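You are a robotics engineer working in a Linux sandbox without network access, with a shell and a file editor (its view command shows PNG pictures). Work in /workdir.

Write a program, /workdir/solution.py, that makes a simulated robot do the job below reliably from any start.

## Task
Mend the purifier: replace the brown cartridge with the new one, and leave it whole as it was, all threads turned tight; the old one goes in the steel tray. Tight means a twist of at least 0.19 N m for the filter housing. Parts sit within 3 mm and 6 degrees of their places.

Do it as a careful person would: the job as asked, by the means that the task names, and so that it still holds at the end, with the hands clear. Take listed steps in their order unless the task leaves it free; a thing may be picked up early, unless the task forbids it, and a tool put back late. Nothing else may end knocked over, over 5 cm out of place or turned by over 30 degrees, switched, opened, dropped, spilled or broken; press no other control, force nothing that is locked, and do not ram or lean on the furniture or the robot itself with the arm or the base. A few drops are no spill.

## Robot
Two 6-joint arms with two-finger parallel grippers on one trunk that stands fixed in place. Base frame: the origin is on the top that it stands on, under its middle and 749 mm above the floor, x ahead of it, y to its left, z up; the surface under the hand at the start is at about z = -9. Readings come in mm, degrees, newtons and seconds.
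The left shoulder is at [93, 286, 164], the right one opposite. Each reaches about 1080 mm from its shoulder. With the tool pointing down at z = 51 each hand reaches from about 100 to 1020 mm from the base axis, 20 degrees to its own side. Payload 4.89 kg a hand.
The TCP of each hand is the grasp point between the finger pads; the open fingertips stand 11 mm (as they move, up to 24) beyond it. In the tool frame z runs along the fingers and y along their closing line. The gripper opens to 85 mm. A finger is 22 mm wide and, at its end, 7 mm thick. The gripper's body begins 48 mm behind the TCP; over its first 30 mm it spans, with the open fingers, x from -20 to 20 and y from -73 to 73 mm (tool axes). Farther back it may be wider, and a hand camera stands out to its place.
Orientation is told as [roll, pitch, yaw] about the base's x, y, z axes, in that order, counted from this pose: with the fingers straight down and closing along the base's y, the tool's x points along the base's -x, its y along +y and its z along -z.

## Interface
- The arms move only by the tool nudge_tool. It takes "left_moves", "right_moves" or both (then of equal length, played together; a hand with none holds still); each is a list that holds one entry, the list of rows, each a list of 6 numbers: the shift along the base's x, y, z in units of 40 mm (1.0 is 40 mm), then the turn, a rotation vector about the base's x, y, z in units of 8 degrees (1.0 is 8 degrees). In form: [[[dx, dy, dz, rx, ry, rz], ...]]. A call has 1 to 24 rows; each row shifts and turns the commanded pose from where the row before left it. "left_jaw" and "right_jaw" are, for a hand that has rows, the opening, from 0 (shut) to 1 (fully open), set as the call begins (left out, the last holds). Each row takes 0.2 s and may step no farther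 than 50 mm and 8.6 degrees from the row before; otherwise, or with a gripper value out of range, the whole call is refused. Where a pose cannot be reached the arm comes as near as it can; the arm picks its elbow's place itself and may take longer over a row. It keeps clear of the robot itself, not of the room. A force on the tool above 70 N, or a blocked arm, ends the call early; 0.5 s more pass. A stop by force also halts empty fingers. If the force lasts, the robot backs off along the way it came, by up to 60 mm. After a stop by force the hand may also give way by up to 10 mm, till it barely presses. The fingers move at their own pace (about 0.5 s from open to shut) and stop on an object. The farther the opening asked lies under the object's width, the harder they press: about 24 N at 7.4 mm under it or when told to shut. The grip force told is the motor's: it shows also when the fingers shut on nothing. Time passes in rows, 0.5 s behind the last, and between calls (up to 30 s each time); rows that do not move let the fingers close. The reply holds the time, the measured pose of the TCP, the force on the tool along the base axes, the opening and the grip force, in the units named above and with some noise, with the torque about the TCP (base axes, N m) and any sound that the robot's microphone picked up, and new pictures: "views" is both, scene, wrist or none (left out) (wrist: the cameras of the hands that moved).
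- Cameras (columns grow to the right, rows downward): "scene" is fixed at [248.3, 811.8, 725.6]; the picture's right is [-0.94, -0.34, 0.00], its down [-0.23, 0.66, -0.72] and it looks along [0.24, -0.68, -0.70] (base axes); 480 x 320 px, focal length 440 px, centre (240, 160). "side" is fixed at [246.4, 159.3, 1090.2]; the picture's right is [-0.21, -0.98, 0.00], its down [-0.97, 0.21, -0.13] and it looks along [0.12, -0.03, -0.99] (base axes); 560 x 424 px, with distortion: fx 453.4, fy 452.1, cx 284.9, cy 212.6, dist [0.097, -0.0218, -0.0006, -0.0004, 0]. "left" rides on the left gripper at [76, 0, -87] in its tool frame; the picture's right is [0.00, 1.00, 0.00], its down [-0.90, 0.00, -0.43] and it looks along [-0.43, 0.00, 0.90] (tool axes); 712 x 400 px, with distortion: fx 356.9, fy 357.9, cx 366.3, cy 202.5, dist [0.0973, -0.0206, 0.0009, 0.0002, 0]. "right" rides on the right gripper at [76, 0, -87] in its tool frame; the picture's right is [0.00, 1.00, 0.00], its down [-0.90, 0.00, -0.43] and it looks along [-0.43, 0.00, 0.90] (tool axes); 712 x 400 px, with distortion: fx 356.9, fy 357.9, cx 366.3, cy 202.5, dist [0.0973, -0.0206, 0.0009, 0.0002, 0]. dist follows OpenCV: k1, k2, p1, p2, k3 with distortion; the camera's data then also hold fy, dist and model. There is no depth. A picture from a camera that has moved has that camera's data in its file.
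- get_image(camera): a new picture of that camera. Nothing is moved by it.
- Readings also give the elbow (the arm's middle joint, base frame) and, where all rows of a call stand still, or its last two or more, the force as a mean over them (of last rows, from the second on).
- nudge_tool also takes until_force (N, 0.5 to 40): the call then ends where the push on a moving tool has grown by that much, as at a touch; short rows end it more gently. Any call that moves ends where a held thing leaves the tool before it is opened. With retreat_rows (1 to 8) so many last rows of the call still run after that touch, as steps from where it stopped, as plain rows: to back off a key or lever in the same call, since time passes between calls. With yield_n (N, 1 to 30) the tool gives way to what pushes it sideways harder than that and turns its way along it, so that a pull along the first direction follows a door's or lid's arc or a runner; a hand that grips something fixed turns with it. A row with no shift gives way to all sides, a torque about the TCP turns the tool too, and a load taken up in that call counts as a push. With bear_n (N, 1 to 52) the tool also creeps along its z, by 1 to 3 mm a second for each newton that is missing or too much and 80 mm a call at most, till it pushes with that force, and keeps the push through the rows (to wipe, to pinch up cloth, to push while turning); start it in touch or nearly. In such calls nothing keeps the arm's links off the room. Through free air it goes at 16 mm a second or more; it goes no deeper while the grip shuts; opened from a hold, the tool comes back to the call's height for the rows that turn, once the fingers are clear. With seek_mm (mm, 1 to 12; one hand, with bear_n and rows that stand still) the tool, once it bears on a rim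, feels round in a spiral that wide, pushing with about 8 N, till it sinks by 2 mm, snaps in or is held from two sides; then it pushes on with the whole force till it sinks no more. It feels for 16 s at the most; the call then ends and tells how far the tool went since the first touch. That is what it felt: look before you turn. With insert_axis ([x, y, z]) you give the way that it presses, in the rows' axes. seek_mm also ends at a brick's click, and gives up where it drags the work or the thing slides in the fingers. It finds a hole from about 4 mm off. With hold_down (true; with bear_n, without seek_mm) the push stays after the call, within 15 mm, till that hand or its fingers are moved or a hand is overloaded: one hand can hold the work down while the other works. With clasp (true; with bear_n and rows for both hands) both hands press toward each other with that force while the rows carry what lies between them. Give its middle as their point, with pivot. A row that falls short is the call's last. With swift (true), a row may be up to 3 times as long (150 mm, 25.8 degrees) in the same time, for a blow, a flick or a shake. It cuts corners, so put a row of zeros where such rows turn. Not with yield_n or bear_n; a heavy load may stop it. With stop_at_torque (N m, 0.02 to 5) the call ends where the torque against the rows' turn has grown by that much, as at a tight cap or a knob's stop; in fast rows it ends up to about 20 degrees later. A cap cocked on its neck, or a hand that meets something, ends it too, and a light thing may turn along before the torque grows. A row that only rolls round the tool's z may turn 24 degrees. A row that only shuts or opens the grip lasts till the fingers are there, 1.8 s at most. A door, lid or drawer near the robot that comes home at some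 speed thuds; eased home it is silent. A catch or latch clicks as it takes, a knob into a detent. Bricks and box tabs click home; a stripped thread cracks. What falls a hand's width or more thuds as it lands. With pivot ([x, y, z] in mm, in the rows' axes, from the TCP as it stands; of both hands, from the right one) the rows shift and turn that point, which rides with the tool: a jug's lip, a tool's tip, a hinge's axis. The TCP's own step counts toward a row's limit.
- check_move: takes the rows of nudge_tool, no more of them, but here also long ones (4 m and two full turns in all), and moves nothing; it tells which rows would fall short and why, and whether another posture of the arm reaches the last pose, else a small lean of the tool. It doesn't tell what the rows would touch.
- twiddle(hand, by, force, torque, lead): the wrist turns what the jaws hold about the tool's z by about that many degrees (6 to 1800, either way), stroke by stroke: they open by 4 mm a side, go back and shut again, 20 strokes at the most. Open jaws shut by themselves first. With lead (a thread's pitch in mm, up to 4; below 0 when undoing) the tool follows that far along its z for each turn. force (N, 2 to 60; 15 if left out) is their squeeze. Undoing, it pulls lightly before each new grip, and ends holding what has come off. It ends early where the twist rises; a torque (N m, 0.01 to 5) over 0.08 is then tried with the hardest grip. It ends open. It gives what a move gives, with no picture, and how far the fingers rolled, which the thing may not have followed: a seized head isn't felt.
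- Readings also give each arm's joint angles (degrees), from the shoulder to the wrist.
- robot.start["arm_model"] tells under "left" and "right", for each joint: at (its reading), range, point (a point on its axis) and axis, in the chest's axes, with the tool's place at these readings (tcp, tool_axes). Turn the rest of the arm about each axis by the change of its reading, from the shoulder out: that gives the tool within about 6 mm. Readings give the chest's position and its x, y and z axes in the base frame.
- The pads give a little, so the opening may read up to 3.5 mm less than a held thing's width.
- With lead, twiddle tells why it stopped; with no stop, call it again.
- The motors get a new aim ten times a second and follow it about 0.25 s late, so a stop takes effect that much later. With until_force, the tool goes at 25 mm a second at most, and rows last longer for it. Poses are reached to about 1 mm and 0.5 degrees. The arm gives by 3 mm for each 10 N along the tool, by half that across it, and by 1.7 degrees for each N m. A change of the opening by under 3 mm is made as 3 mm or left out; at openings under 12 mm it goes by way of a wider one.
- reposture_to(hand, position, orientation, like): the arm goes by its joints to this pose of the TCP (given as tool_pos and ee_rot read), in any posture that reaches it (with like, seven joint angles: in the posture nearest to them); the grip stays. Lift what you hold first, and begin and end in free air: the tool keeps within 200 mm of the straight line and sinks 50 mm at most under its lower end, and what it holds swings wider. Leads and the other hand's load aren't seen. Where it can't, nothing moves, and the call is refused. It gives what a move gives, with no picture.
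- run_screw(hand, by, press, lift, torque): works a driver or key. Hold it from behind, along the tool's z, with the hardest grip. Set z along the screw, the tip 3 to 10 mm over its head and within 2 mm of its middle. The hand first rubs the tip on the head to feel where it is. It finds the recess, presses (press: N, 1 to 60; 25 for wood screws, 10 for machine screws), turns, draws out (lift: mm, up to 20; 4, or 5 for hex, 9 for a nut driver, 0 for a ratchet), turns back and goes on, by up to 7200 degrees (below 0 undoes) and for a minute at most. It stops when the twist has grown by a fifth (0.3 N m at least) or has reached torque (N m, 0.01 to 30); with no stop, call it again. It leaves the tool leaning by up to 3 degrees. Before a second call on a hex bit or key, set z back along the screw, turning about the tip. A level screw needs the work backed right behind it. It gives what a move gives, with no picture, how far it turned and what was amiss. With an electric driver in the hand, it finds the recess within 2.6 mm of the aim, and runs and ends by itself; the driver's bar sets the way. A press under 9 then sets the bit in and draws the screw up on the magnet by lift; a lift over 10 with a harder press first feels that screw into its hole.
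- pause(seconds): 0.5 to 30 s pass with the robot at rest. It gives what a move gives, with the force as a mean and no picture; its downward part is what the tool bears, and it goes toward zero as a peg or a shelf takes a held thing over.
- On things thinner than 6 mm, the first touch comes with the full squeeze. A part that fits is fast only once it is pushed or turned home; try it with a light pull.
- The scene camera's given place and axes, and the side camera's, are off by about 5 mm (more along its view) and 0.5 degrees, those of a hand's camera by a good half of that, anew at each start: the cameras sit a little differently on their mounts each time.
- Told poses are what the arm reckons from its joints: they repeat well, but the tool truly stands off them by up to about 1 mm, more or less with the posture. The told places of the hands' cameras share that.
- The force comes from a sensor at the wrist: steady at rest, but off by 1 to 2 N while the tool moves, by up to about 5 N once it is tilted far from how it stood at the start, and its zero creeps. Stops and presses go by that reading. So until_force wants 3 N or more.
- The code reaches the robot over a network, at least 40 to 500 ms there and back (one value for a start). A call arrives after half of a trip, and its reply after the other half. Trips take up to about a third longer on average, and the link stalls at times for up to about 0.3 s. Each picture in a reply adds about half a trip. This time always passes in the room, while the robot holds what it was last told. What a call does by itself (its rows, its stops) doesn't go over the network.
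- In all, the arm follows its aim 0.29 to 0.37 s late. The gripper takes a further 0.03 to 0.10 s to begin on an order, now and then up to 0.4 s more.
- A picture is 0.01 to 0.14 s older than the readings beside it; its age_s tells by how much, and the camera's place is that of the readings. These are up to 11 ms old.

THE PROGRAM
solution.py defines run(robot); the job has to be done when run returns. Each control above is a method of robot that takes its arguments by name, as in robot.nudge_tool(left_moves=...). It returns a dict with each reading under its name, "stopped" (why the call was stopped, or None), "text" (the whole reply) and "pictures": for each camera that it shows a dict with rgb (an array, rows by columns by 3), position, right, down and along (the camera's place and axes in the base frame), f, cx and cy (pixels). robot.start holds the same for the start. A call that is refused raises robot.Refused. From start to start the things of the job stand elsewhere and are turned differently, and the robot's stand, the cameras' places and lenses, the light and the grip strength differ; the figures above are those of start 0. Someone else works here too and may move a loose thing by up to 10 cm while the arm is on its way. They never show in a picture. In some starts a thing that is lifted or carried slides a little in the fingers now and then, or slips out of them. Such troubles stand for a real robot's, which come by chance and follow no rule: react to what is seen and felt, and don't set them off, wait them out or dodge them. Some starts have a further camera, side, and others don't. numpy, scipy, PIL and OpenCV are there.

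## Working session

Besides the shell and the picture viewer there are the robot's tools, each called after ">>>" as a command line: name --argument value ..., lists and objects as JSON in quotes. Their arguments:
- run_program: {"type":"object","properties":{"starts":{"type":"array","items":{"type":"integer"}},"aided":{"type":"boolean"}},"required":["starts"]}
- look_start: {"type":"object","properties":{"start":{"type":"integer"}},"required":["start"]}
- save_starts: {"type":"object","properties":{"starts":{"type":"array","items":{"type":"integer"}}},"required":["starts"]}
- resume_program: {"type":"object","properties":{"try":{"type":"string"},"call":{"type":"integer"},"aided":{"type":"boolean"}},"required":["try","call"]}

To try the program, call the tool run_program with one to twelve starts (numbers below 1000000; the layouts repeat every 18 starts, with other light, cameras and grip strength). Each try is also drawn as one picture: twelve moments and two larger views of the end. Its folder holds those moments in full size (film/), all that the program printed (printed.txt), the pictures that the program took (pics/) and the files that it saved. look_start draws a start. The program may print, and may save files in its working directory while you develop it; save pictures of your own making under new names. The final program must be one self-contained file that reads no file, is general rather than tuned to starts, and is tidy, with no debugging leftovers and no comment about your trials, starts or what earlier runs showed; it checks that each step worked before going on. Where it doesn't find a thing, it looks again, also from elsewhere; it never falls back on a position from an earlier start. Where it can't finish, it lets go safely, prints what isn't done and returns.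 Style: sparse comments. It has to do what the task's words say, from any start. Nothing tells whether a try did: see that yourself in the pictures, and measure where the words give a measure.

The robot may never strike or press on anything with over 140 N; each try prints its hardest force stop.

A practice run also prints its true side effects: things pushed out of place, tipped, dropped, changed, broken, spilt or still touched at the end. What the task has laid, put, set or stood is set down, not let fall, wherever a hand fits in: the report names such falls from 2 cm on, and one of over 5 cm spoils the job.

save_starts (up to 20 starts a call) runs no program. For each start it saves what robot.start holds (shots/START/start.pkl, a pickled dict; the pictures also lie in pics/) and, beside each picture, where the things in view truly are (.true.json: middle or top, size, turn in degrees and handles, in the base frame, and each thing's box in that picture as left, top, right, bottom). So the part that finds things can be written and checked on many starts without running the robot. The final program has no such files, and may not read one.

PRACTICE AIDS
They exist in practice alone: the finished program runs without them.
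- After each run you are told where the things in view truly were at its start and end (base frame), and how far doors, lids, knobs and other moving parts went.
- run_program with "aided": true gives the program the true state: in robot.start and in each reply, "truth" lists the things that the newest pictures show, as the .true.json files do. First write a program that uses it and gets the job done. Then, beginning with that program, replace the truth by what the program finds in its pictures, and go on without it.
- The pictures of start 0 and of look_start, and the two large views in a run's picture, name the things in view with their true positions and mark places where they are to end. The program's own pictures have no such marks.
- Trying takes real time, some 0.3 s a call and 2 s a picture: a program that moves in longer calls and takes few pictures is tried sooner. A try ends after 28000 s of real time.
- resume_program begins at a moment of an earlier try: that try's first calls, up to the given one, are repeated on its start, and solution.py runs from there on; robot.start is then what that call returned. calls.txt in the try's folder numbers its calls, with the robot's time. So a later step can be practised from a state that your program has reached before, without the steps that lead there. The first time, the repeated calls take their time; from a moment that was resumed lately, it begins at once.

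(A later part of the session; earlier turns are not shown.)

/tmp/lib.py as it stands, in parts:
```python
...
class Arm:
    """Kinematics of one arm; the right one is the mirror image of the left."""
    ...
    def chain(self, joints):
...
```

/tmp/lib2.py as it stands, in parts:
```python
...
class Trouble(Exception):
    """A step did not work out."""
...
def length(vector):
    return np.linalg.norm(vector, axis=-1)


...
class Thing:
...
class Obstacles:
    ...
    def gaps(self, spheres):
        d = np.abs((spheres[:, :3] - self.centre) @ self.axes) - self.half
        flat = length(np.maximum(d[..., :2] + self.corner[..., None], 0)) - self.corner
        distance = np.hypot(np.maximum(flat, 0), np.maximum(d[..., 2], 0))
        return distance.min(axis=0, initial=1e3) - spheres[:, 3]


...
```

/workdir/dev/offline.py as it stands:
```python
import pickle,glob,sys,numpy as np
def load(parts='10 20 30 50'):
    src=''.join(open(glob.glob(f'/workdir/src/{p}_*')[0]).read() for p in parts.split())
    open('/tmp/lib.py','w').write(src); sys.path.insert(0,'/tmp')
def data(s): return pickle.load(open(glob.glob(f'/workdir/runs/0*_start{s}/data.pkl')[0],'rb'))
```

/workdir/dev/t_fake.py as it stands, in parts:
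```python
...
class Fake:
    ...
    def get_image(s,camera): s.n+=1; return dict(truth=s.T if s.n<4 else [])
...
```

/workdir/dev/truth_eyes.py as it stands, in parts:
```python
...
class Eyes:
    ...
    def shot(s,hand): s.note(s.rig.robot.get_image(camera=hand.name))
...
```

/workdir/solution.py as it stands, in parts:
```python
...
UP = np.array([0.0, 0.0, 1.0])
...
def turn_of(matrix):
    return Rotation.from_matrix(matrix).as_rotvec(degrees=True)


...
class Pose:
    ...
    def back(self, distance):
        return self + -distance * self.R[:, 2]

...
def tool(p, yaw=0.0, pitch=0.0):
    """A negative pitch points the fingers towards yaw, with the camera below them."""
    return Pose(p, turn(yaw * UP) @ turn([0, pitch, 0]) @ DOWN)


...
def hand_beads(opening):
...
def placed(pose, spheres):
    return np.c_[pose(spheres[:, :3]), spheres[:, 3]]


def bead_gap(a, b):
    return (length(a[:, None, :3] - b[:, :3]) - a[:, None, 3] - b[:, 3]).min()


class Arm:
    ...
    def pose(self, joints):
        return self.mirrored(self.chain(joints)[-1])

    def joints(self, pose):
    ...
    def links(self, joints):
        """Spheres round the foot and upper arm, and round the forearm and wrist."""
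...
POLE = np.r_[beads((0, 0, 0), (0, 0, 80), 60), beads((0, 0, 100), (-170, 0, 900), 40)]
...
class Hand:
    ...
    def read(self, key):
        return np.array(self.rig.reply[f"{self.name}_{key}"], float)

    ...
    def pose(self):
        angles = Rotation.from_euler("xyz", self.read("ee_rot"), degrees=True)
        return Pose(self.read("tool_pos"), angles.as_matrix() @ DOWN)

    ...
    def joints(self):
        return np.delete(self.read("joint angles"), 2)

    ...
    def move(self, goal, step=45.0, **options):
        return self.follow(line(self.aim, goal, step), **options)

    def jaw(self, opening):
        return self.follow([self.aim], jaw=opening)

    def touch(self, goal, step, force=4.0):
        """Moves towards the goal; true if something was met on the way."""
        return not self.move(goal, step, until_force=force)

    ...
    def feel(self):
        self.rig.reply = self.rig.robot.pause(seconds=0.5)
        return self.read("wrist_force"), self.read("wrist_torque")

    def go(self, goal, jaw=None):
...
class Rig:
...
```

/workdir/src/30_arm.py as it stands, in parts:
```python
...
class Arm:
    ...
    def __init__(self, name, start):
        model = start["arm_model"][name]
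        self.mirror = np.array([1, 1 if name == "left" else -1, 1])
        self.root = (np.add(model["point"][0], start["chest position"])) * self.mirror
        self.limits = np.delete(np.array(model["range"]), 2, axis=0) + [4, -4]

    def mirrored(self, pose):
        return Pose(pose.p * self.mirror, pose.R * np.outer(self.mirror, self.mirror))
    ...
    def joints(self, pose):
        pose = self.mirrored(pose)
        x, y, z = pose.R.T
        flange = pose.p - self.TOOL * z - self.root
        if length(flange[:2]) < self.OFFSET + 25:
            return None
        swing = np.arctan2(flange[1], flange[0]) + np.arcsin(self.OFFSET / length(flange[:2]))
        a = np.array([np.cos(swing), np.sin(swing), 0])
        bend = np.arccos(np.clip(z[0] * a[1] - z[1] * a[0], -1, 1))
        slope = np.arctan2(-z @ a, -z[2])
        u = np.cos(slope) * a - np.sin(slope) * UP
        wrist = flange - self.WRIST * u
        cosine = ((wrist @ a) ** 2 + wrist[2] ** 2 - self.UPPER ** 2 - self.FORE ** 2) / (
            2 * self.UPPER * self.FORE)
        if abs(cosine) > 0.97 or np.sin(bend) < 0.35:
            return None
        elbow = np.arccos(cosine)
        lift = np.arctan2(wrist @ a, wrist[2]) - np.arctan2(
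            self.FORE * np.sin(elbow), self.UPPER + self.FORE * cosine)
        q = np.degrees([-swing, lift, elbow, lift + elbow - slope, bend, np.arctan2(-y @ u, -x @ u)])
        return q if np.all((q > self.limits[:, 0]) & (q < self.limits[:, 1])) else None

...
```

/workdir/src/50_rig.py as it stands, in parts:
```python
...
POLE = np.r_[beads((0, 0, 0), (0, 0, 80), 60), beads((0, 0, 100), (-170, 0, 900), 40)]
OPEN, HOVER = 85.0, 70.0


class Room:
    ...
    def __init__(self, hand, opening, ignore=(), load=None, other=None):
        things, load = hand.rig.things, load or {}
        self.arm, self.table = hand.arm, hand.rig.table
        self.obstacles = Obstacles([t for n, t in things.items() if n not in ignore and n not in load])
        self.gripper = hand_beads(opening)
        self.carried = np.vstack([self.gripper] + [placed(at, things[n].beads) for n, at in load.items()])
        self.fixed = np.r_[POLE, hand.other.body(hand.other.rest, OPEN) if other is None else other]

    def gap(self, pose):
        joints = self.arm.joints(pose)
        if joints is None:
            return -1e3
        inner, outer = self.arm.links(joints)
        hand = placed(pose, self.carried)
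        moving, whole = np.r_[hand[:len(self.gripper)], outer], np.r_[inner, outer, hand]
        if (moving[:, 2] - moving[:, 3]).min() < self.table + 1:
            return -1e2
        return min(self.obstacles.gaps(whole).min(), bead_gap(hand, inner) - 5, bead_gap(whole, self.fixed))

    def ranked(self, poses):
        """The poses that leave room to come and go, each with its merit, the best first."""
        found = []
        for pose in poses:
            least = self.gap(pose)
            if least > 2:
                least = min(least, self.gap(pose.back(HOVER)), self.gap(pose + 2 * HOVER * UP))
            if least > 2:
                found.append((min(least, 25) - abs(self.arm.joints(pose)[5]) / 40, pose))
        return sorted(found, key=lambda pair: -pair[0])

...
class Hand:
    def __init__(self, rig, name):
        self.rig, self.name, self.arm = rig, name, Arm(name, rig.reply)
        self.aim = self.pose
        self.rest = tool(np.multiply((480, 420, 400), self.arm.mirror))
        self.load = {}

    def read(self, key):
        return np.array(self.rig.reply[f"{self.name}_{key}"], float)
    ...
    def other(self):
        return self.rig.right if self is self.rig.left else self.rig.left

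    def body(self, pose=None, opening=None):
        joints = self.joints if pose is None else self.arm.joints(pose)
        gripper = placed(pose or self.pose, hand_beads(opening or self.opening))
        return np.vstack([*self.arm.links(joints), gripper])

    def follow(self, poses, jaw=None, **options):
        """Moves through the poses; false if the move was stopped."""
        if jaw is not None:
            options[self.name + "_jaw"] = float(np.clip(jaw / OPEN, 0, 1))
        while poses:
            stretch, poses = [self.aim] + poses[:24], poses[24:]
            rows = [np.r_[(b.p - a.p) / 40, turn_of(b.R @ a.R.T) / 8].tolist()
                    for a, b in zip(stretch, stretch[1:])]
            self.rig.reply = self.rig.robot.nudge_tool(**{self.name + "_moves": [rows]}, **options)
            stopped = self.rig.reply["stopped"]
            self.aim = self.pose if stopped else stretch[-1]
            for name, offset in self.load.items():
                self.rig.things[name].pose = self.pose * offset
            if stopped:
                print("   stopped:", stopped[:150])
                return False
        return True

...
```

>>> run_program --starts '[0,1]' --aided true

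```text
start 0: the program crashed; ended at 131 s after 76 calls; force stops 0; side effects: wf cage0 is still touched; picture: runs/012_start0/film.png
truly, at the start (base frame, mm): purifier base middle [337.0, 112.0, 84.0], turned -135.0 degrees; new cartridge middle [382.0, 400.0, 44.0], turned 5.0 degrees; carbon block middle [322.0, 98.0, 76.0], turned -135.0 degrees; guard cage middle [390.0, 165.0, 80.0], turned -135.0 degrees; guard cage middle [322.0, 98.0, 80.0], turned -135.0 degrees; locking bar middle [356.0, 131.0, 155.0], turned -135.0 degrees; filter housing middle [390.0, 165.0, 89.0], turned -135.0 degrees; filter housing middle [322.0, 98.0, 89.0], turned -135.0 degrees; brown cartridge middle [390.0, 165.0, 76.0], turned -135.0 degrees; scrap top [281.0, -192.0, -5.0], turned -83.0 degrees; purifier leaflet middle [586.0, 60.0, 124.0], turned -103.0 degrees; peg stand middle [398.0, 379.0, 4.0], turned -130.0 degrees
truly, at the end (base frame, mm): purifier base middle [336.0, 112.0, 84.0], turned -135.0 degrees; new cartridge middle [382.0, 400.0, 44.0], turned 5.0 degrees; carbon block middle [322.0, 98.0, 76.0], turned -135.0 degrees; guard cage middle [391.0, 161.0, 81.0], turned -143.0 degrees; bore stopper middle [393.0, 158.0, 123.0], turned -139.0 degrees; guard cage middle [322.0, 98.0, 80.0], turned -135.0 degrees; locking bar middle [219.0, 180.0, 7.0], turned -150.0 degrees; filter housing middle [381.0, -40.0, 57.0], turned -131.0 degrees; filter housing middle [322.0, 98.0, 89.0], turned -135.0 degrees; brown cartridge middle [391.0, 162.0, 78.0], turned -139.0 degrees; scrap top [281.0, -192.0, -5.0], turned -83.0 degrees; peg stand middle [398.0, 379.0, 4.0], turned -130.0 degrees; purifier leaflet middle [586.0, 60.0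, 124.0], turned -103.0 degrees; steel tray middle [281.0, -192.0, 11.0], turned -83.0 degrees
[356.0, 131.0, 155.0] -135.0 0 [356.4 131.4 155. ]
   held bar [-0.5 -0.   0.2] -150.0 0
   stopped: stopped in row 8 (left hand): the force on the tool changed by as much as was asked; the commanded pose now lies on the row's line, as far along as th
STEP unscrew the housing 33.8
   seen housing [390.0, 165.0, 89.0] -135.0 0 [390.  165.   89.2]
   seen housing [390.0, 165.0, 89.0] -135.0 0 [390.  165.   89.2]
unscrew 320 [390.2 164.6 137.4] [-0.1 -4.1 -0.1] [ 0.09 -0.11 -0.02]
   stopped: stopped in row 4 (left hand): the force on the tool changed by as much as was asked; the commanded pose now lies on the row's line, as far along as th
unscrew 320 [389.6 164.9 139.2] [-0.9 -0.1  0.4] [-0.01 -0.08 -0.01]
   stopped: stopped in row 4 (left hand): the force on the tool changed by as much as was asked; the commanded pose now lies on the row's line, as far along as th
unscrew 320 [390.4 165.  142.1] [-2.7 -4.  -0.5] [ 0.06 -0.14 -0.04]
   stopped: stopped in row 3 (left hand): the force on the tool changed by as much as was asked; the commanded pose now lies on the row's line, as far along as th
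unscrew 320 [389.8 165.8 144. ] [-0.1 -0.2 -0.6] [ 0.   -0.01 -0.01]
   held housing [-0.3 -0.9  2.1] -131.0 0
   stopped: stopped in row 15 (left hand): the force on the tool changed by as much as was asked; the commanded pose now lies on the row's line, as far along as t
STEP draw the stopper 119.1
   seen cage [389.0, 165.0, 80.0] -135.0 0 [390.  165.   79.8]
   seen cage [389.0, 165.0, 80.0] -135.0 0 [390.  165.   79.8]
   stopped: stopped in row 3 (left hand): the held thing left the tool; the commanded pose is now the measured one
Traceback (most recent call last):
  File "solution.py", line 784, in run
    step()
    ~~~~^^
  File "solution.py", line 721, in loosen_stopper
    self.grasp(puller, "stopper", pull)
    ~~~~~~~~~~^^^^^^^^^^^^^^^^^^^^^^^^^
  File "solution.py", line 488, in grasp
    hand.go(grip.back(HOVER), width + SPARE)
    ~~~~~~~^^^^^^^^^^^^^^^^^^^^^^^^^^^^^^^^^
  File "solution.py", line 386, in go
    raise Trouble(f"the {self.name} hand was stopped: {self.rig.reply['stopped']}")
<run_path>.Trouble: the right hand was stopped: stopped in row 3 (left hand): the held thing left the tool; the commanded pose is now the measured one

start 1: the program crashed; ended at 13 s after 8 calls; force stops 0; side effects: none; picture: runs/012_start1/film.png
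truly, at the start (base frame, mm): purifier base middle [236.0, 114.0, 83.0], turned -90.0 degrees; new cartridge middle [298.0, 413.0, 9.0], turned 128.0 degrees; carbon block middle [236.0, 94.0, 75.0], turned -90.0 degrees; guard cage middle [235.0, 189.0, 79.0], turned -90.0 degrees; guard cage middle [236.0, 94.0, 79.0], turned -90.0 degrees; locking bar middle [236.0, 142.0, 154.0], turned -90.0 degrees; filter housing middle [235.0, 189.0, 89.0], turned -90.0 degrees; filter housing middle [236.0, 94.0, 89.0], turned -90.0 degrees; brown cartridge middle [235.0, 189.0, 75.0], turned -90.0 degrees; scrap top [312.0, -238.0, -6.0], turned -78.0 degrees; purifier leaflet middle [493.0, 6.0, 123.0], turned -80.0 degrees
truly, at the end (base frame, mm): purifier base middle [236.0, 114.0, 83.0], turned -90.0 degrees; new cartridge middle [298.0, 413.0, 9.0], turned 128.0 degrees; carbon block middle [236.0, 94.0, 75.0], turned -90.0 degrees; guard cage middle [235.0, 189.0, 79.0], turned -90.0 degrees; guard cage middle [236.0, 94.0, 79.0], turned -90.0 degrees; locking bar middle [236.0, 142.0, 154.0], turned -90.0 degrees; filter housing middle [235.0, 189.0, 89.0], turned -90.0 degrees; filter housing middle [236.0, 94.0, 89.0], turned -90.0 degrees; brown cartridge middle [235.0, 189.0, 75.0], turned -90.0 degrees; scrap top [312.0, -238.0, -6.0], turned -78.0 degrees; purifier leaflet middle [493.0, 6.0, 123.0], turned -80.0 degrees; steel tray middle [312.0, -238.0, 10.0], turned -78.0 degrees
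STEP find the things 0.0
Traceback (most recent call last):
  File "solution.py", line 784, in run
    step()
    ~~~~^^
  File "solution.py", line 703, in prepare
    self.eyes.survey()
    ~~~~~~~~~~~~~~~~^^
  File "solution.py", line 420, in survey
    for n in ('new','stand','tray'): th[n]=Thing(n,s.pose(n,T[s.NAMES[n]]))
                                                            ~^^^^^^^^^^^^
KeyError: 'peg stand'
```

```bash
cd /workdir && ls runs/012_start0/film runs/012_start0/pics; tail -8 runs/012_start0/calls.txt; cat runs/012_start0/log.txt | head -12 | cut -c1-200
```

```text
runs/012_start0/film:
00_0s.png
01_14s.png
02_26s.png
03_36s.png
04_48s.png
05_60s.png
06_65s.png
07_78s.png
08_91s.png
09_106s.png
10_119s.png
11_131s.png

runs/012_start0/pics:
000_left.json
000_left.png
000_right.json
000_right.png
000_scene.json
000_scene.png
000_side.json
000_side.png
004_right.json
004_right.png
007_left.json
007_left.png
009_left.json
009_left.png
013_left.json
013_left.png
016_left.json
016_left.png
023_left.json
023_left.png
031_left.json
031_left.png
035_left.json
035_left.png
080_left.json
080_left.png
089_left.json
089_left.png
093_left.json
093_left.png
69 122.9 s nudge_tool
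70 122.9 s get_image
71 123.9 s nudge_tool
72 126.2 s nudge_tool
73 126.3 s get_image
74 127.2 s nudge_tool
75 129.1 s nudge_tool
76 130.5 s nudge_toolcat: runs/012_start0/log.txt: No such file or directory
```

View /workdir/runs/012_start0/film.png

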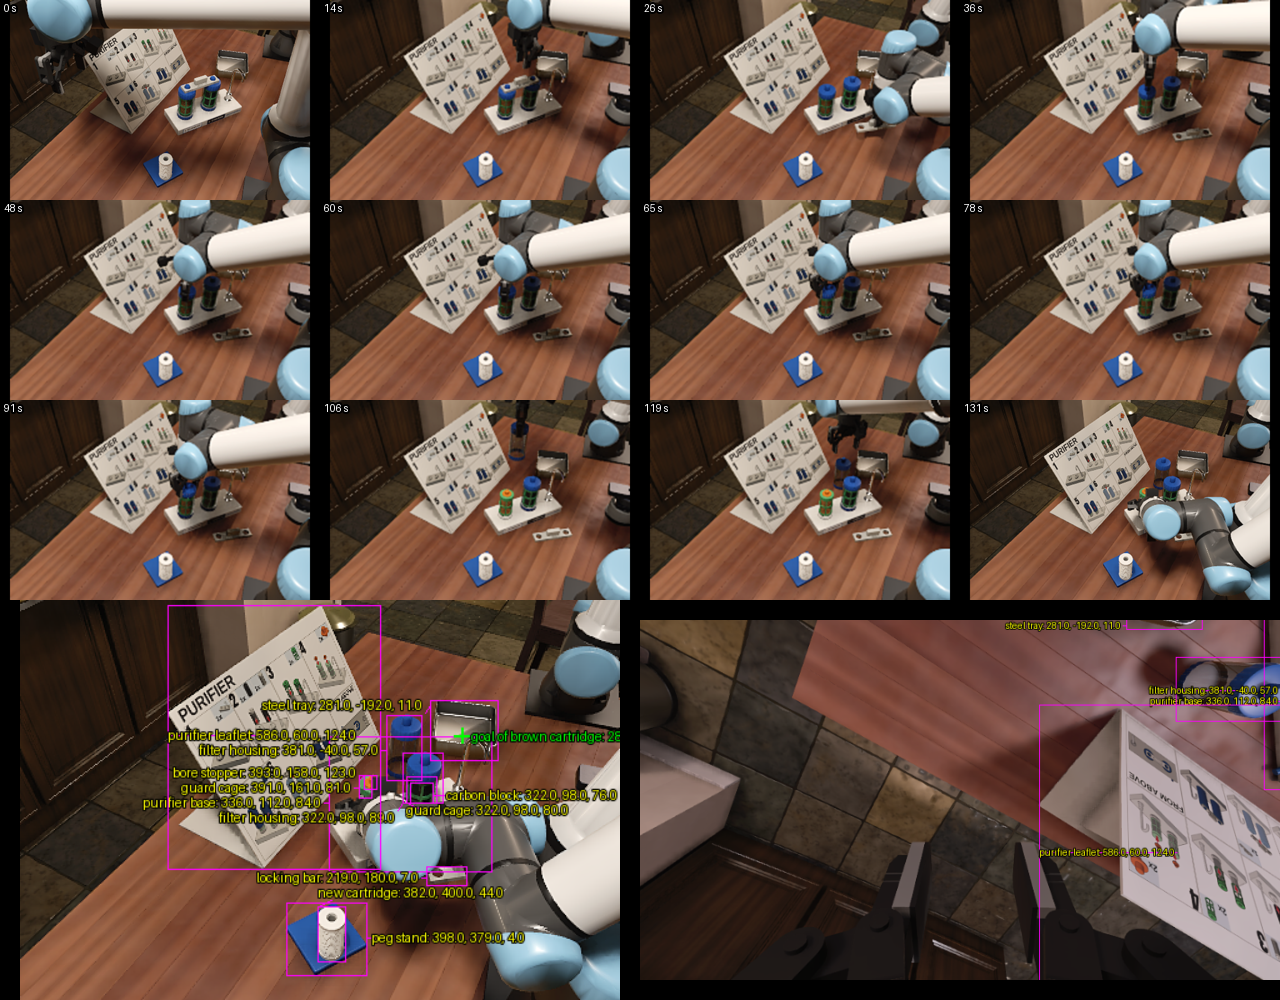

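```bash
cd /workdir && head -30 runs/008_start0/printed.txt | cut -c1-200; cat src/[1235]0_* > solution.py; cat >> solution.py <<'E'
def run(robot):
    rig=Rig(robot); L,R=rig.left,rig.right
    def st():
        r=robot.get_image(camera='left')
        print(rig.reply['clock'],L.pose.p,L.opening,L.read('gripper_force'),L.read('wrist_force'),[(t['centre'],t['yaw'],t['tilt']) for t in r['truth'] if t['name']=='guard cage'][:1])
    st(); L.jaw(32); st()
    for i in range(3): L.feel(); st()
    R.move(R.aim+[0,30,0],5,jaw=33); st()
    L.feel(); st()
E
```

```text
(no output)
```

>>> resume_program --try "012_start0" --call 74 --aided true

```text
start 0: the program ran to its end; ended at 134 s after 13 calls; force stops 0; side effects: wf cage0 is still touched; picture: runs/013_start0/film.png
truly, at the start (base frame, mm): purifier base middle [337.0, 112.0, 84.0], turned -135.0 degrees; new cartridge middle [382.0, 400.0, 44.0], turned 5.0 degrees; carbon block middle [322.0, 98.0, 76.0], turned -135.0 degrees; guard cage middle [390.0, 165.0, 80.0], turned -135.0 degrees; guard cage middle [322.0, 98.0, 80.0], turned -135.0 degrees; locking bar middle [356.0, 131.0, 155.0], turned -135.0 degrees; filter housing middle [390.0, 165.0, 89.0], turned -135.0 degrees; filter housing middle [322.0, 98.0, 89.0], turned -135.0 degrees; brown cartridge middle [390.0, 165.0, 76.0], turned -135.0 degrees; scrap top [281.0, -192.0, -5.0], turned -83.0 degrees; purifier leaflet middle [586.0, 60.0, 124.0], turned -103.0 degrees; peg stand middle [398.0, 379.0, 4.0], turned -130.0 degrees
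truly, at the end (base frame, mm): purifier base middle [336.0, 112.0, 84.0], turned -135.0 degrees; new cartridge middle [382.0, 400.0, 44.0], turned 5.0 degrees; carbon block middle [322.0, 98.0, 76.0], turned -135.0 degrees; guard cage middle [391.0, 161.0, 81.0], turned -140.0 degrees; bore stopper middle [392.0, 159.0, 123.0], turned -137.0 degrees; guard cage middle [322.0, 98.0, 80.0], turned -135.0 degrees; locking bar middle [219.0, 180.0, 7.0], turned -150.0 degrees; filter housing middle [381.0, -40.0, 57.0], turned -131.0 degrees; filter housing middle [322.0, 98.0, 89.0], turned -135.0 degrees; brown cartridge middle [390.0, 162.0, 77.0], turned -137.0 degrees; scrap top [281.0, -192.0, -5.0], turned -83.0 degrees; peg stand middle [398.0, 379.0, 4.0], turned -130.0 degrees; purifier leaflet middle [586.0, 60.0, 124.0], turned -103.0 degrees; steel tray middle [281.0, -192.0, 11.0], turned -83.0 degrees
127.2 [378.4 196.5 116.8] 64.3 0.0 [-3.3  1.5 -1.3] [([389.0, 165.0, 80.0], -135.0, 0)]
128.7 [378.4 196.7 117.7] 33.1 23.4 [-4.   3.3  3.1] [([391.0, 161.0, 81.0], -144.0, 4)]
129.9 [377.9 196.3 117.3] 23.5 1.3 [-2.9  1.6 -0.9] [([392.0, 158.0, 82.0], -136.0, 9)]
131.0 [377.9 196.  116.2] 32.9 0.5 [-2.9  1.6 -1.3] [([391.0, 161.0, 81.0], -140.0, 5)]
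132.2 [377.9 196.  116.2] 32.9 0.1 [-2.9  1.3 -1.3] [([391.0, 161.0, 81.0], -140.0, 5)]
   stopped: stopped in row 1 (left hand): the held thing left the tool; the commanded pose is now the measured one
133.0 [377.9 196.  116.2] 32.9 0.2 [-2.9  1.4 -1.2] [([391.0, 161.0, 81.0], -140.0, 5)]
134.2 [377.9 196.1 116.2] 32.9 0.2 [-3.1  1.4 -1.2] [([391.0, 161.0, 81.0], -140.0, 5)]
```

```bash
cd /workdir && cat src/[1235]0_* > solution.py; cat >> solution.py <<'E'
def run(robot):
    rig=Rig(robot); L,R=rig.left,rig.right
    print(L.pose.p,L.read('ee_rot'),L.joints)
    g=L.aim.back(-70)
    print(robot.check_move(left_moves=[[list(np.r_[(g.p-L.aim.p)/14/40,0,0,0])]*14])['text'])
    L.touch(g,5,6); print(g.p,rig.reply['text'])
E
```

```text
(no output)
```

>>> resume_program --try "012_start0" --call 71

```text
start 0: the program ran to its end; ended at 126 s after 2 calls; force stops 0; side effects: none; picture: runs/014_start0/film.png
truly, at the start (base frame, mm): purifier base middle [337.0, 112.0, 84.0], turned -135.0 degrees; new cartridge middle [382.0, 400.0, 44.0], turned 5.0 degrees; carbon block middle [322.0, 98.0, 76.0], turned -135.0 degrees; guard cage middle [390.0, 165.0, 80.0], turned -135.0 degrees; guard cage middle [322.0, 98.0, 80.0], turned -135.0 degrees; locking bar middle [356.0, 131.0, 155.0], turned -135.0 degrees; filter housing middle [390.0, 165.0, 89.0], turned -135.0 degrees; filter housing middle [322.0, 98.0, 89.0], turned -135.0 degrees; brown cartridge middle [390.0, 165.0, 76.0], turned -135.0 degrees; scrap top [281.0, -192.0, -5.0], turned -83.0 degrees; purifier leaflet middle [586.0, 60.0, 124.0], turned -103.0 degrees; peg stand middle [398.0, 379.0, 4.0], turned -130.0 degrees
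truly, at the end (base frame, mm): purifier base middle [336.0, 112.0, 84.0], turned -135.0 degrees; new cartridge middle [382.0, 400.0, 44.0], turned 5.0 degrees; carbon block middle [322.0, 98.0, 76.0], turned -135.0 degrees; guard cage middle [389.0, 165.0, 80.0], turned -135.0 degrees; bore stopper middle [389.0, 165.0, 121.0], turned -135.0 degrees; guard cage middle [322.0, 98.0, 80.0], turned -135.0 degrees; locking bar middle [219.0, 180.0, 7.0], turned -150.0 degrees; filter housing middle [381.0, -40.0, 57.0], turned -131.0 degrees; filter housing middle [322.0, 98.0, 89.0], turned -135.0 degrees; scrap top [281.0, -192.0, -5.0], turned -83.0 degrees; peg stand middle [398.0, 379.0, 4.0], turned -130.0 degrees; purifier leaflet middle [586.0, 60.0, 124.0], turned -103.0 degrees; steel tray middle [281.0, -192.0, 11.0], turned -83.0 degrees
[368.8 222.2 136.9] [ -0.4 -55.  -69.7] [ -31.   -30.1  155.9  110.3   36.5 -108.7]
left hand would fall short: row 8, 9, 10, 11, 12, 13, 14 (row 8: the arm would meet the robot's body; short by 5.0 mm and 0.0 degrees; another posture of the arm reaches the last pose)
[388.23469331 168.25261253  96.75062789] clock: 126.3
left_tool_pos: [378.2, 195.2, 116.4]
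left_ee_rot: [0.3, -54.9, -70.3]
left_wrist_force: [-3.6, 1.0, -1.3]
left_wrist_torque: [-0.28, -0.31, 0.42]
left_opening: 64.3
left_gripper_force: 0.0
left_joint angles: [-23.1, -17.8, 0.0, 159.0, 136.8, 35.2, -95.6]
left_elbow: [-57.1, 363.0, 569.0]
left hand out of reach, approached as far as the arm can: row 8 (row 8: the arm would meet the robot's body; short by 5.0 mm and 0.0 degrees)
right_tool_pos: [479.7, -419.9, 400.4]
right_ee_rot: [0.1, 0.2, -0.1]
right_wrist_force: [0.2, 0.2, -0.4]
right_wrist_torque: [-0.04, 0.05, 0.0]
right_opening: 85.2
right_gripper_force: 0.0
right_joint angles: [-18.6, -12.0, 0.0, 92.7, 80.5, 90.0, -18.5]
right_elbow: [-21.9, -385.0, 579.9]
left joints allow a turn about the tool's z of: [10.0, -270.0]
chest position: [0.2, 0.1, 164.1]
chest axes: [[1.0, 0.0, 0.0], [0.0, 1.0, 0.0], [0.0, 0.0, 1.0]]
```

```bash
cd /workdir && cat src/[1235]0_* > solution.py; cat >> solution.py <<'E'
import pickle
def run(robot):
    rig=Rig(robot); L,R=rig.left,rig.right
    for h in (L,R): h.move(h.aim+(400-h.aim.p[2])*UP); h.go(h.rest)
    rng=np.random.default_rng(1); out=[]
    while len(out)<260:
        H=L if rng.random()<.75 else R
        g=tool((rng.uniform(120,420),rng.uniform(-100,600)*H.arm.mirror[1],rng.uniform(30,220)),rng.uniform(0,360),rng.choice([0,0,30,-30,45,-45,-55,60,75]))
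        q=H.arm.joints(g)
        if q is None: continue
        inner,outer=H.arm.links(q); hb=placed(g,hand_beads(85))
        if not (q[2]>152 or bead_gap(hb,inner)<35 or bead_gap(np.r_[hb,outer],POLE)<35): continue
        q0=H.arm.joints(H.aim)
        ts=np.r_[np.linspace(0,.8,13)[1:],np.linspace(.8,1,13)[1:]]
        qs=[q0+(q-q0)*t for t in ts]; ps=[H.aim]+[H.arm.pose(x) for x in qs]
        rows=[np.r_[(b.p-a.p)/40,turn_of(b.R@a.R.T)/8].tolist() for a,b in zip(ps,ps[1:])]
        try: t=robot.check_move(**{H.name+'_moves':[rows]})['text']
        except robot.Refused as e: t='REF'+str(e)
        out.append((H.name,np.array(qs),t))
    pickle.dump(out,open('chk.pkl','wb'))
E
```

```text
(no output)
```

>>> run_program --starts '[0]' --aided true

```text
start 0: the program ran to its end; ended at 26 s after 264 calls; force stops 0; side effects: none; picture: runs/015_start0/film.png
truly, at the start (base frame, mm): purifier base middle [337.0, 112.0, 84.0], turned -135.0 degrees; new cartridge middle [382.0, 400.0, 44.0], turned 5.0 degrees; carbon block middle [322.0, 98.0, 76.0], turned -135.0 degrees; guard cage middle [390.0, 165.0, 80.0], turned -135.0 degrees; guard cage middle [322.0, 98.0, 80.0], turned -135.0 degrees; locking bar middle [356.0, 131.0, 155.0], turned -135.0 degrees; filter housing middle [390.0, 165.0, 89.0], turned -135.0 degrees; filter housing middle [322.0, 98.0, 89.0], turned -135.0 degrees; brown cartridge middle [390.0, 165.0, 76.0], turned -135.0 degrees; scrap top [281.0, -192.0, -5.0], turned -83.0 degrees; purifier leaflet middle [586.0, 60.0, 124.0], turned -103.0 degrees; peg stand middle [398.0, 379.0, 4.0], turned -130.0 degrees
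truly, at the end (base frame, mm): purifier base middle [337.0, 112.0, 84.0], turned -135.0 degrees; new cartridge middle [382.0, 400.0, 44.0], turned 5.0 degrees; carbon block middle [322.0, 98.0, 76.0], turned -135.0 degrees; guard cage middle [390.0, 165.0, 80.0], turned -135.0 degrees; guard cage middle [322.0, 98.0, 80.0], turned -135.0 degrees; locking bar middle [356.0, 131.0, 155.0], turned -135.0 degrees; filter housing middle [390.0, 165.0, 89.0], turned -135.0 degrees; filter housing middle [322.0, 98.0, 89.0], turned -135.0 degrees; brown cartridge middle [390.0, 165.0, 76.0], turned -135.0 degrees; scrap top [281.0, -192.0, -5.0], turned -83.0 degrees; peg stand middle [398.0, 379.0, 4.0], turned -130.0 degrees
```

```bash
cd /workdir/dev && cat > t_chk.py <<'E'
from offline import *; load()
from lib import *
import re,collections
out=pickle.load(open(glob.glob('/workdir/runs/*/chk.pkl')[0],'rb')); st=data(18)['start']
print(collections.Counter(re.sub(r'[\d., ]+',' ',t)[:150] for h,q,t in out).most_common(12))
def feat(h,q):
    A=Arm(h,st); inner,outer=A.links(q); hb=placed(A.pose(q),hand_beads(85)); n,u,el,wr,fl,_=A.chain(q)
    return np.round([q[2],q[1],q[3],q[4],bead_gap(hb,inner),bead_gap(outer[-9:],inner),bead_gap(np.r_[hb,outer],POLE),bead_gap(hb[:-2],outer[:-7])])
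bad=[];good=[]
for h,qs,t in out:
    m=re.search(r'short: row (\d+)',t)
    if m: i=int(m[1])-1; bad.append((feat(h,qs[i-1]),feat(h,qs[i]),t[t.index('('):][:60]))
    else: good.append(feat(h,qs[-1]))
print(len(good),np.min(good,0),np.max(good,0))
np.set_printoptions(linewidth=200,suppress=True)
for b in sorted(bad,key=lambda b:b[1][0]): print(b[0].astype(int),b[1].astype(int),b[2][8:40])
E
python3 t_chk.py
```

```text
[('every row is in reach', 147), ("left hand would fall short: row (row : the arm would meet the robot's body; short by mm and degrees; no clear posture reaches the last pose from here;", 48), ("right hand would fall short: row (row : the arm would meet the robot's body; short by mm and degrees; no clear posture reaches the last pose from here", 39), ("left hand would fall short: row (row : the arm would meet the robot's body; short by mm and degrees; no clear posture reaches the last pose from here)", 22), ('right hand would fall short: row (row : the arm would meet the other arm; short by mm and degrees; no clear posture reaches the last pose from here)', 1), ('right hand would fall short: row (row : the arm would meet the other arm; short by mm and degrees; no clear posture reaches the last pose from here; i', 1), ('left hand would fall short: row (row : the arm would meet the other arm; short by mm and degrees; another posture of the arm reaches the last pose)', 1), ('left hand would fall short: row (row : the arm would meet the other arm; short by mm and degrees; no clear posture reaches the last pose from here; it', 1)]
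147 [ 90. -64.  49.  34.   4.  21. -29. -32.] [160.  42. 253. 156. 386. 283. 445.  95.]
[ 68  41  45 123 269 284  48  27] [ 67  42  44 123 268 284  39  25]  the arm would meet the other ar
[ 73  38  50 131 293 283  60  16] [ 73  39  50 132 293 283  52  14]  the arm would meet the other ar
[ 80  38  59 136 316 281  71   9] [ 80  39  59 137 316 281  63   8]  the arm would meet the other ar
[ 96  27  85 125 332 276 104  29] [ 96  28  85 125 333 276  98  27]  the arm would meet the other ar
[108  28  93 155 342 260 -16 -30] [108  29  93 156 342 259 -26 -31]  the arm would meet the robot's 
[110   9  93 127 299 255 -34  23] [111  10  93 127 297 254 -47  22]  the arm would meet the robot's 
[116   9  80 154 270 243 -39 -30] [116  10  80 155 271 242 -53 -31]  the arm would meet the robot's 
[117  31 183 148 319 248 127  34] [117  32 185 149 314 247 120  32]  the arm would meet the robot's 
[120   4 106 130 274 228 -38  17] [120   5 107 131 273 226 -51  16]  the arm would meet the robot's 
[126  19 132 133 276 202 -30  53] [127  20 133 133 274 200 -42  53]  the arm would meet the robot's 
[128 -39  54 100  31 208 111  71] [129 -40  54 100  24 206 113  70]  the arm would meet the robot's 
[127 -42  56  98  44 214 166  72] [130 -45  53  99  16 201 201  71]  the arm would meet the robot's 
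[126 -41  59  95  53 214  42  74] [130 -44  57  96  21 200  31  74]  the arm would meet the robot's 
[130 -18  59 100  25 198 220  71] [131 -18  59 101  19 196 220  71]  the arm would meet the robot's 
[128 -52  65  71  58 206 -24  86] [131 -55  63  69  34 193 -41  86]  the arm would meet the robot's 
[130 -24  57  78  21 199 184  83] [131 -24  57  77  14 196 184  83]  the arm would meet the robot's 
[130 -23  56  72  20 199 135  85] [131 -23  56  72  15 197 135  85]  the arm would meet the robot's 
[128 -28  57  82  35 207 286  81] [131 -29  55  81   7 195 318  81]  the arm would meet the robot's 
[130   9 103 132 174 189 -20  12] [131  10 103 133 170 186 -35  10]  the arm would meet the robot's 
[129 -26  59  79  38 205 117  82] [132 -28  57  78  10 193 112  83]  the arm would meet the robot's 
[131  32 190 142 277 192 -19  43] [132  32 192 143 272 189 -31  42]  the arm would meet the robot's 
[128 -39  58  80  38 207  94  83] [132 -42  55  79   8 192  99  83]  the arm would meet the robot's 
[131  12 122 130 214 181 -27  17] [132  12 122 130 210 178 -41  16]  the arm would meet the robot's 
[131  -2  59  77  21 195 351  83] [132  -2  59  77  15 193 352  83]  the arm would meet the robot's 
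[129 -45  54  77  27 205 142  84] [133 -48  51  75   3 192 173  84]  the arm would meet the robot's 
[132 -42  65  96  30 189  41  74] [133 -43  65  96  23 186  39  74]  the arm would meet the robot's 
[130 -43  67  81  43 198  44  83] [133 -46  66  80  16 185  33  83]  the arm would meet the robot's 
[132 -21  61 104  18 192 202  75] [133 -21  61 105  12 189 204  75]  the arm would meet the robot's 
[133 -24  61 123  25 187 229  34] [134 -24  61 123  20 184 225  33]  the arm would meet the robot's 
[131 -52  79  90  99 192 -13  77] [134 -55  79  90  75 177 -24  77]  the arm would meet the robot's 
[133  13 173 133 289 176 -23  53] [134  14 175 134 284 173 -34  52]  the arm would meet the robot's 
[133  -2 122 130 216 172 -24  55] [134  -1 123 131 212 169 -36  55]  the arm would meet the robot's 
[130 -28  57 103  24 201 200  69] [134 -30  55 104 -10 185 220  67]  the arm would meet the robot's 
[131 -40  65  74  40 196  38  85] [134 -42  63  72   7 180  26  85]  the arm would meet the robot's 
[130 -37  61 100  34 200  82  76] [134 -40  59 101   4 183  70  76]  the arm would meet the robot's 
[133 -47  61  89  16 187  30  78] [134 -48  60  88   8 183  27  78]  the arm would meet the robot's 
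[134 -17  67  81  26 181 215  81] [135 -17  66  81  19 178 215  81]  the arm would meet the robot's 
[134 -18  63  69  14 182 172  86] [135 -18  62  68   9 178 172  86]  the arm would meet the robot's 
[134 -25  70 101  33 179 175  70] [135 -25  70 101  26 175 174  69]  the arm would meet the robot's 
[131 -11  66  84  43 193 294  80] [135 -11  64  83  12 178 303  80]  the arm would meet the robot's 
[135 -30  66  87  25 178 222  78] [135 -30  66  87  18 174 227  78]  the arm would meet the robot's 
[136 -43  67  91  20 173 132  77] [136 -43  67  91  14 170 137  77]  the arm would meet the robot's 
[136 -29  71  93  28 167 237  76] [137 -29  71  93  22 163 242  76]  the arm would meet the robot's 
[133 -28  73  81  40 183 162  83] [137 -29  73  80  14 167 164  83]  the arm would meet the robot's 
[133 -30  74 100  42 183 137  76] [137 -32  73 101  12 165 134  76]  the arm would meet the robot's 
[133 -24  73  78  41 184 121  83] [137 -25  72  77  11 166 116  84]  the arm would meet the robot's 
[136  39 216 131 230 176 -21  55] [137  40 219 132 223 173 -29  54]  the arm would meet the robot's 
[136 -19  72  73  22 170 143  85] [137 -20  72  73  16 166 143  85]  the arm would meet the robot's 
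[133 -32  68  97  34 184 117  73] [137 -34  67  98   5 168 107  72]  the arm would meet the robot's 
[137 -41  71 126  20 164  28  59] [138 -41  71 127  15 160  25  59]  the arm would meet the robot's 
[139 -21  76 106  29 157 191  64] [139 -21  76 106  24 153 193  63]  the arm would meet the robot's 
[135 -47  79 110  48 170 133  72] [139 -50  79 111  21 152 143  71]  the arm would meet the robot's 
[138 -61  78  90  24 158 105  79] [139 -61  77  90  18 154 107  79]  the arm would meet the robot's 
[138  -2  65  61  13 161 144  88] [139  -2  65  61   8 157 137  89]  the arm would meet the robot's 
[136 -36  80  97  37 165  79  77] [140 -38  80  97  15 146  72  77]  the arm would meet the robot's 
[139 -24  76 106  25 153 176  63] [140 -24  76 107  20 149 175  62]  the arm would meet the robot's 
[136 -54  82  90  48 166 -15  79] [140 -58  82  90  25 147 -27  79]  the arm would meet the robot's 
[135 -46  66  69  26 174   0  86] [140 -50  65  67   4 155 -17  87]  the arm would meet the robot's 
[139 -45  76  72  19 156  55  85] [140 -45  76  72  13 152  54  85]  the arm would meet the robot's 
[140 -39  72 133  16 151 197  11] [141 -39  72 133  11 146 192   9]  the arm would meet the robot's 
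[136 -29  70  71  25 168 183  86] [141 -31  69  69  -4 148 197  86]  the arm would meet the robot's 
[140 -45  75  68  14 149  40  87] [141 -46  75  67   9 145  38  87]  the arm would meet the robot's 
[141  49 240 149 163 128   8  25] [142  50 243 150 154 120   7  21]  the arm would meet the robot's 
[141 -34  80  79  32 145  97  83] [142 -34  79  79  28 141  96  83]  the arm would meet the robot's 
[141 -28  79  71  16 142 149  86] [142 -28  79  70  11 137 148  86]  the arm would meet the robot's 
[138 -13  74  91  36 161 276  76] [142 -13  74  91  10 139 286  76]  the arm would meet the robot's 
[141 -11  76 129  26 146 205  27] [142 -11  76 130  19 140 207  25]  the arm would meet the robot's 
[137 -47  72  65  31 164 140  87] [142 -50  71  63   2 142 151  88]  the arm would meet the robot's 
[141 -54  75  69  12 145  52  86] [142 -55  74  68   6 140  57  86]  the arm would meet the robot's 
[142 -31  78  66  12 139  97  87] [143 -31  78  66   7 135  96  87]  the arm would meet the robot's 
[142 -51  84 118  26 136  -3  46] [143 -52  84 118  21 131  -5  46]  the arm would meet the robot's 
[139 -55  84  90  39 154  20  79] [143 -59  84  90  10 133  36  79]  the arm would meet the robot's 
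[142   6  76 119  -3 139 345  49] [143   6  76 120  -9 135 349  49]  the arm would meet the robot's 
[143 -57  87  90  22 129 174  79] [144 -57  87  90  16 124 170  79]  the arm would meet the robot's 
[143 -56  87  90  42 131 -23  77] [144 -57  87  90  36 126 -27  77]  the arm would meet the robot's 
[140 -54  85  68  71 149 -18  86] [144 -58  86  66  48 127 -31  87]  the arm would meet the robot's 
[144 -20  82  75  28 126 139  84] [145 -20  82  74  23 122 138  85]  the arm would meet the robot's 
[144 -58  87  90  24 124 218  79] [145 -59  87  90  18 120 214  79]  the arm would meet the robot's 
[145 -52  92  90  30 121 223  79] [145 -53  92  90  25 117 227  79]  the arm would meet the robot's 
[144  -5  80  76  25 126 321  83] [145  -5  80  75  17 121 323  83]  the arm would meet the robot's 
[144 -41  86 111  13 124  45  71] [145 -42  86 111   8 120  42  71]  the arm would meet the robot's 
[144 -37  89  74  23 123 126  85] [145 -38  89  73  18 118 128  85]  the arm would meet the robot's 
[142 -24  86  97  30 139 228  77] [146 -25  86  97  11 116 244  77]  the arm would meet the robot's 
[145  15  87  85  26 120 441  80] [146  15  87  85  20 116 442  80]  the arm would meet the robot's 
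[145 -52  94  90  30 116 218  79] [146 -52  94  90  26 111 222  79]  the arm would meet the robot's 
[145 -45  79  58  17 124   6  89] [146 -46  79  58  13 118   3  89]  the arm would meet the robot's 
[145 -51  88 116  23 121 -18  68] [146 -51  89 116  17 116 -21  68]  the arm would meet the robot's 
[146 -16  80  88   9 116 309  78] [147 -16  80  88   1 111 313  78]  the arm would meet the robot's 
[146 -54  92  90  55 116 -23  79] [147 -54  92  90  53 111 -26  79]  the arm would meet the robot's 
[146 -52  91 119  24 113 154  51] [147 -53  92 120  19 108 153  51]  the arm would meet the robot's 
[147 -54  93  90  28 107 139  79] [148 -55  94  90  25 101 147  79]  the arm would meet the robot's 
[147 -35  83  89   8 113 239  78] [148 -36  83  89   1 108 246  78]  the arm would meet the robot's 
[149 -62  87  90  27 101 161  79] [149 -62  87  90  26  96 170  79]  the arm would meet the robot's 
[148 -30  93  94  12 101 221  75] [149 -30  93  94   4  95 226  75]  the arm would meet the robot's 
[148 -61  87  90   5 103  84  77] [149 -62  87  90  -2  98  85  77]  the arm would meet the robot's 
[149 -19  94 114  24  95 151  50] [150 -19  95 114  17  90 150  49]  the arm would meet the robot's 
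[150 -50 100  90  12  87 116  79] [151 -51 101  90   6  81 117  79]  the arm would meet the robot's 
[150  32 229 150 148 100  34  29] [151  33 231 151 139  95  43  28]  the arm would meet the robot's 
[151 -47 104  90  15  82 126  79] [152 -48 104  90   8  75 128  79]  the arm would meet the robot's 
[151  -3 169 147 182  77 198  38] [152  -3 170 148 177  71 194  35]  the arm would meet the robot's 
[150 -31  95  80   4  88 143  83] [152 -31  95  80  -3  82 144  83]  the arm would meet the robot's 
[151 -48 104  90  34  80  52  79] [153 -48 104  90  30  74  54  79]  the arm would meet the robot's 
[153  42 255 143  94  53 267  20] [154  43 258 144  84  43 261  14]  the arm would meet the robot's 
[154  30 233 150 121  73 131  28] [155  30 236 152 111  67 130  24]  the arm would meet the robot's 
[156 -35 107 116  21  54 155  44] [157 -36 108 117  15  48 157  43]  the arm would meet the robot's 
[156 -31  87  47  15  61  98  92] [157 -32  87  46  15  55  97  92]  the arm would meet the robot's 
[156 -66 113 108  15  53  38  73] [157 -67 114 108  11  47  38  73]  the arm would meet the robot's 
[156 -54  98  62  15  54  -6  88] [157 -55  99  61  12  47  -7  88]  the arm would meet the robot's 
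[157 -35 121  90  21  44  92  78] [158 -36 122  90  16  37  90  78]  the arm would meet the robot's 
[158 -55 102  61  20  44 108  89] [159 -56 102  60  19  37 110  89]  the arm would meet the robot's 
[159 -43 144  54  84  29  56  90] [160 -43 145  54  80  22  55  90]  the arm would meet the robot's 
[159 -10 136  32 119  30 206  95] [160 -10 137  31 113  23 207  95]  the arm would meet the robot's 
[159  -7 164  63 142  28 176  88] [160  -7 166  63 135  21 168  88]  the arm would meet the robot's 
```

```bash
cd /workdir && python3 - <<'E'
s=open('/workdir/src/50_rig.py').read()
s=s.replace('''        return min(self.obstacles.gaps(whole).min(), bead_gap(hand, inner) - 5, bead_gap(whole, self.fixed))''','''        return min(self.obstacles.gaps(whole).min(), bead_gap(whole, POLE), bead_gap(hand, np.r_[inner, self.other]),
                   bead_gap(gripper, inner) - SHY, bead_gap(np.r_[inner, outer], self.other) - SHY)''')
s=s.replace('''        moving, whole = np.r_[hand[:len(self.gripper)], outer], np.r_[inner, outer, hand]''','''        gripper = hand[:len(self.gripper)]
        moving, whole = np.r_[gripper, outer], np.r_[inner, outer, hand]''')
s=s.replace("self.fixed = np.r_[POLE, hand.other.body(hand.other.rest, OPEN) if other is None else other]","self.other = hand.other.body(hand.other.rest, OPEN) if other is None else other")
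s=s.replace("OPEN, HOVER = 85.0, 70.0","OPEN, HOVER = 85.0, 70.0\nSHY = 27.0  # the robot keeps this far from itself")
s=s.replace('''                print("   stopped:", stopped[:150])
                return False
''','''                print("   stopped:", stopped[:100])
                return False
            if "out of reach" in self.rig.reply["text"] and length(self.pose.p - self.aim.p) > 2:
                self.failed.append(self.aim)
                self.aim = self.pose
                raise Trouble(f"the {self.name} arm fell short")
''')
s=s.replace('''        self.load = {}

    def read''','''        self.load, self.failed = {}, []

    def read''')
open('/workdir/src/50_rig.py','w').write(s)
s=open('/workdir/src/30_arm.py').read()
s=s.replace('''axis=0) + [4, -4]
''','''axis=0) + [4, -4]
        self.limits[2, 1], self.limits[4] = 157, (22, 143)
''')
s=s.replace(" or np.sin(bend) < 0.35","")
open('/workdir/src/30_arm.py','w').write(s)
s=open('/workdir/dev/truth_eyes.py').read()
s=s.replace("for n in ('new','stand','tray'): th[n]=Thing(n,s.pose(n,T[s.NAMES[n]]))","""if 'peg stand' not in T:
            L.go(tool((330,400,400),0,30)); s.shot(L)
        for n in ('new','stand','tray'):
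            if s.NAMES[n] in T: th[n]=Thing(n,s.pose(n,T[s.NAMES[n]]))""")
open('/workdir/dev/truth_eyes.py','w').write(s)
E
cd dev && python3 t_fake.py
```

```text
0 ok  212 1.4  l bar [240. 200.]  l housing [380. -40.]  l cage [460. 280.]  r old [ 281. -192.] SW 320
1 ok  257 1.6  l bar [460. 300.]  l housing [ 200. -100.]  l cage [320. 320.]  r old [ 312. -238.]  l new [340. 420.] SW 320
2 ok  216 1.2  l bar [140.  60.]  l housing [400. 180.]  l cage [340. 260.]  r old [ 347. -154.] SW 320
3 ok  273 1.9  l bar [400. 100.]  l housing [140. 160.]  l cage [420. 460.]  r old [ 398. -145.]  l new [140.  20.] SW 320Traceback (most recent call last):
  File "/workdir/dev/t_fake.py", line 40, in <module>
    try: run(f)
         ~~~^^^
  File "/tmp/lib2.py", line 795, in run
    step()
    ~~~~^^
  File "/tmp/lib2.py", line 731, in loosen_stopper
    self.grasp(holder, "cage", hold)
    ~~~~~~~~~~^^^^^^^^^^^^^^^^^^^^^^
  File "/tmp/lib2.py", line 502, in grasp
    if hand.touch(watched.pose * relative, 5, force=6):
       ~~~~~~~~~~^^^^^^^^^^^^^^^^^^^^^^^^^^^^^^^^^^^^^
  File "/workdir/dev/t_fake.py", line 29, in touch
    self.move(goal); return False
    ~~~~~~~~~^^^^^^
  File "/tmp/lib2.py", line 368, in move
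    return self.follow(line(self.aim, goal, step), **options)
           ~~~~~~~~~~~^^^^^^^^^^^^^^^^^^^^^^^^^^^^^^^^^^^^^^^
  File "/tmp/lib2.py", line 353, in follow
    self.rig.reply = self.rig.robot.nudge_tool(**{self.name + "_moves": [rows]}, **options)
                     ~~~~~~~~~~~~~~~~~~~~~~~~~^^^^^^^^^^^^^^^^^^^^^^^^^^^^^^^^^^^^^^^^^^^^^
  File "/workdir/dev/t_fake.py", line 21, in nudge_tool
    q=s.arms[h].joints(P); assert q is not None and np.abs(q-q0).max()<40,(q,q0); q0=q
                                  ^^^^^^^^^^^^^^^^^^^^^^^^^^^^^^^^^^^^^^^
AssertionError: (None, array([-12.2524264 , -22.97401849, 155.93250493, 129.7458876 ,
        35.06317193, -93.92286854]))
```

```bash
cd /workdir && python3 - <<'E'
s=open('/workdir/src/50_rig.py').read()
s=s.replace('''bead_gap(np.r_[inner, outer], self.other) - SHY)''','''bead_gap(np.r_[inner, outer], self.other) - SHY,
                   6 * (self.arm.limits[2, 1] - joints[2]))''')
s=s.replace("least = min(least, self.gap(pose.back(HOVER)), self.gap(pose + 2 * HOVER * UP))","least = min(least, *map(self.gap, (pose.back(HOVER / 2), pose.back(HOVER), pose + 2 * HOVER * UP)))")
open('/workdir/src/50_rig.py','w').write(s)
s=open('/workdir/src/30_arm.py').read()
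s=s.replace("= 157, (22, 143)","= 158, (22, 143)")
open('/workdir/src/30_arm.py','w').write(s)
E
cd dev && python3 t_fake.py; cd ..; cat src/[1235]0_* dev/truth_eyes.py src/70_job.py > solution.py
```

```text
0 ok  212 1.4  l bar [240. 200.]  l housing [380. -40.]  l cage [460. 280.]  r old [ 281. -192.] SW 320
1 ok  257 1.7  l bar [460. 300.]  l housing [ 200. -100.]  l cage [320. 320.]  r old [ 312. -238.]  l new [340. 420.] SW 320
2 ok  216 1.3  l bar [140.  60.]  l housing [400. 180.]  l cage [340. 260.]  r old [ 347. -154.] SW 320
3 ok  273 2.1  l bar [400. 100.]  l housing [140. 160.]  l cage [420. 460.]  r old [ 398. -145.]  l new [140.  20.] SW 320
4 ok  244 1.6  l bar [200. 100.]  l housing [480. 240.]  l cage [260. 200.]  r old [ 251. -293.]  l new [140.  -0.] SW 320
5 ok  216 1.3  l bar [380.  80.]  l housing [140. 140.]  l cage [380. 220.]  r old [ 217. -210.] SW 320Traceback (most recent call last):
  File "/workdir/dev/t_fake.py", line 40, in <module>
    try: run(f)
         ~~~^^^
  File "/tmp/lib2.py", line 796, in run
    step()
    ~~~~^^
  File "/tmp/lib2.py", line 752, in discard
    self.set_down(hand, "old", options[0][1] * hand.load["old"])
                               ~~~~~~~^^^
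IndexError: list index out of range
```

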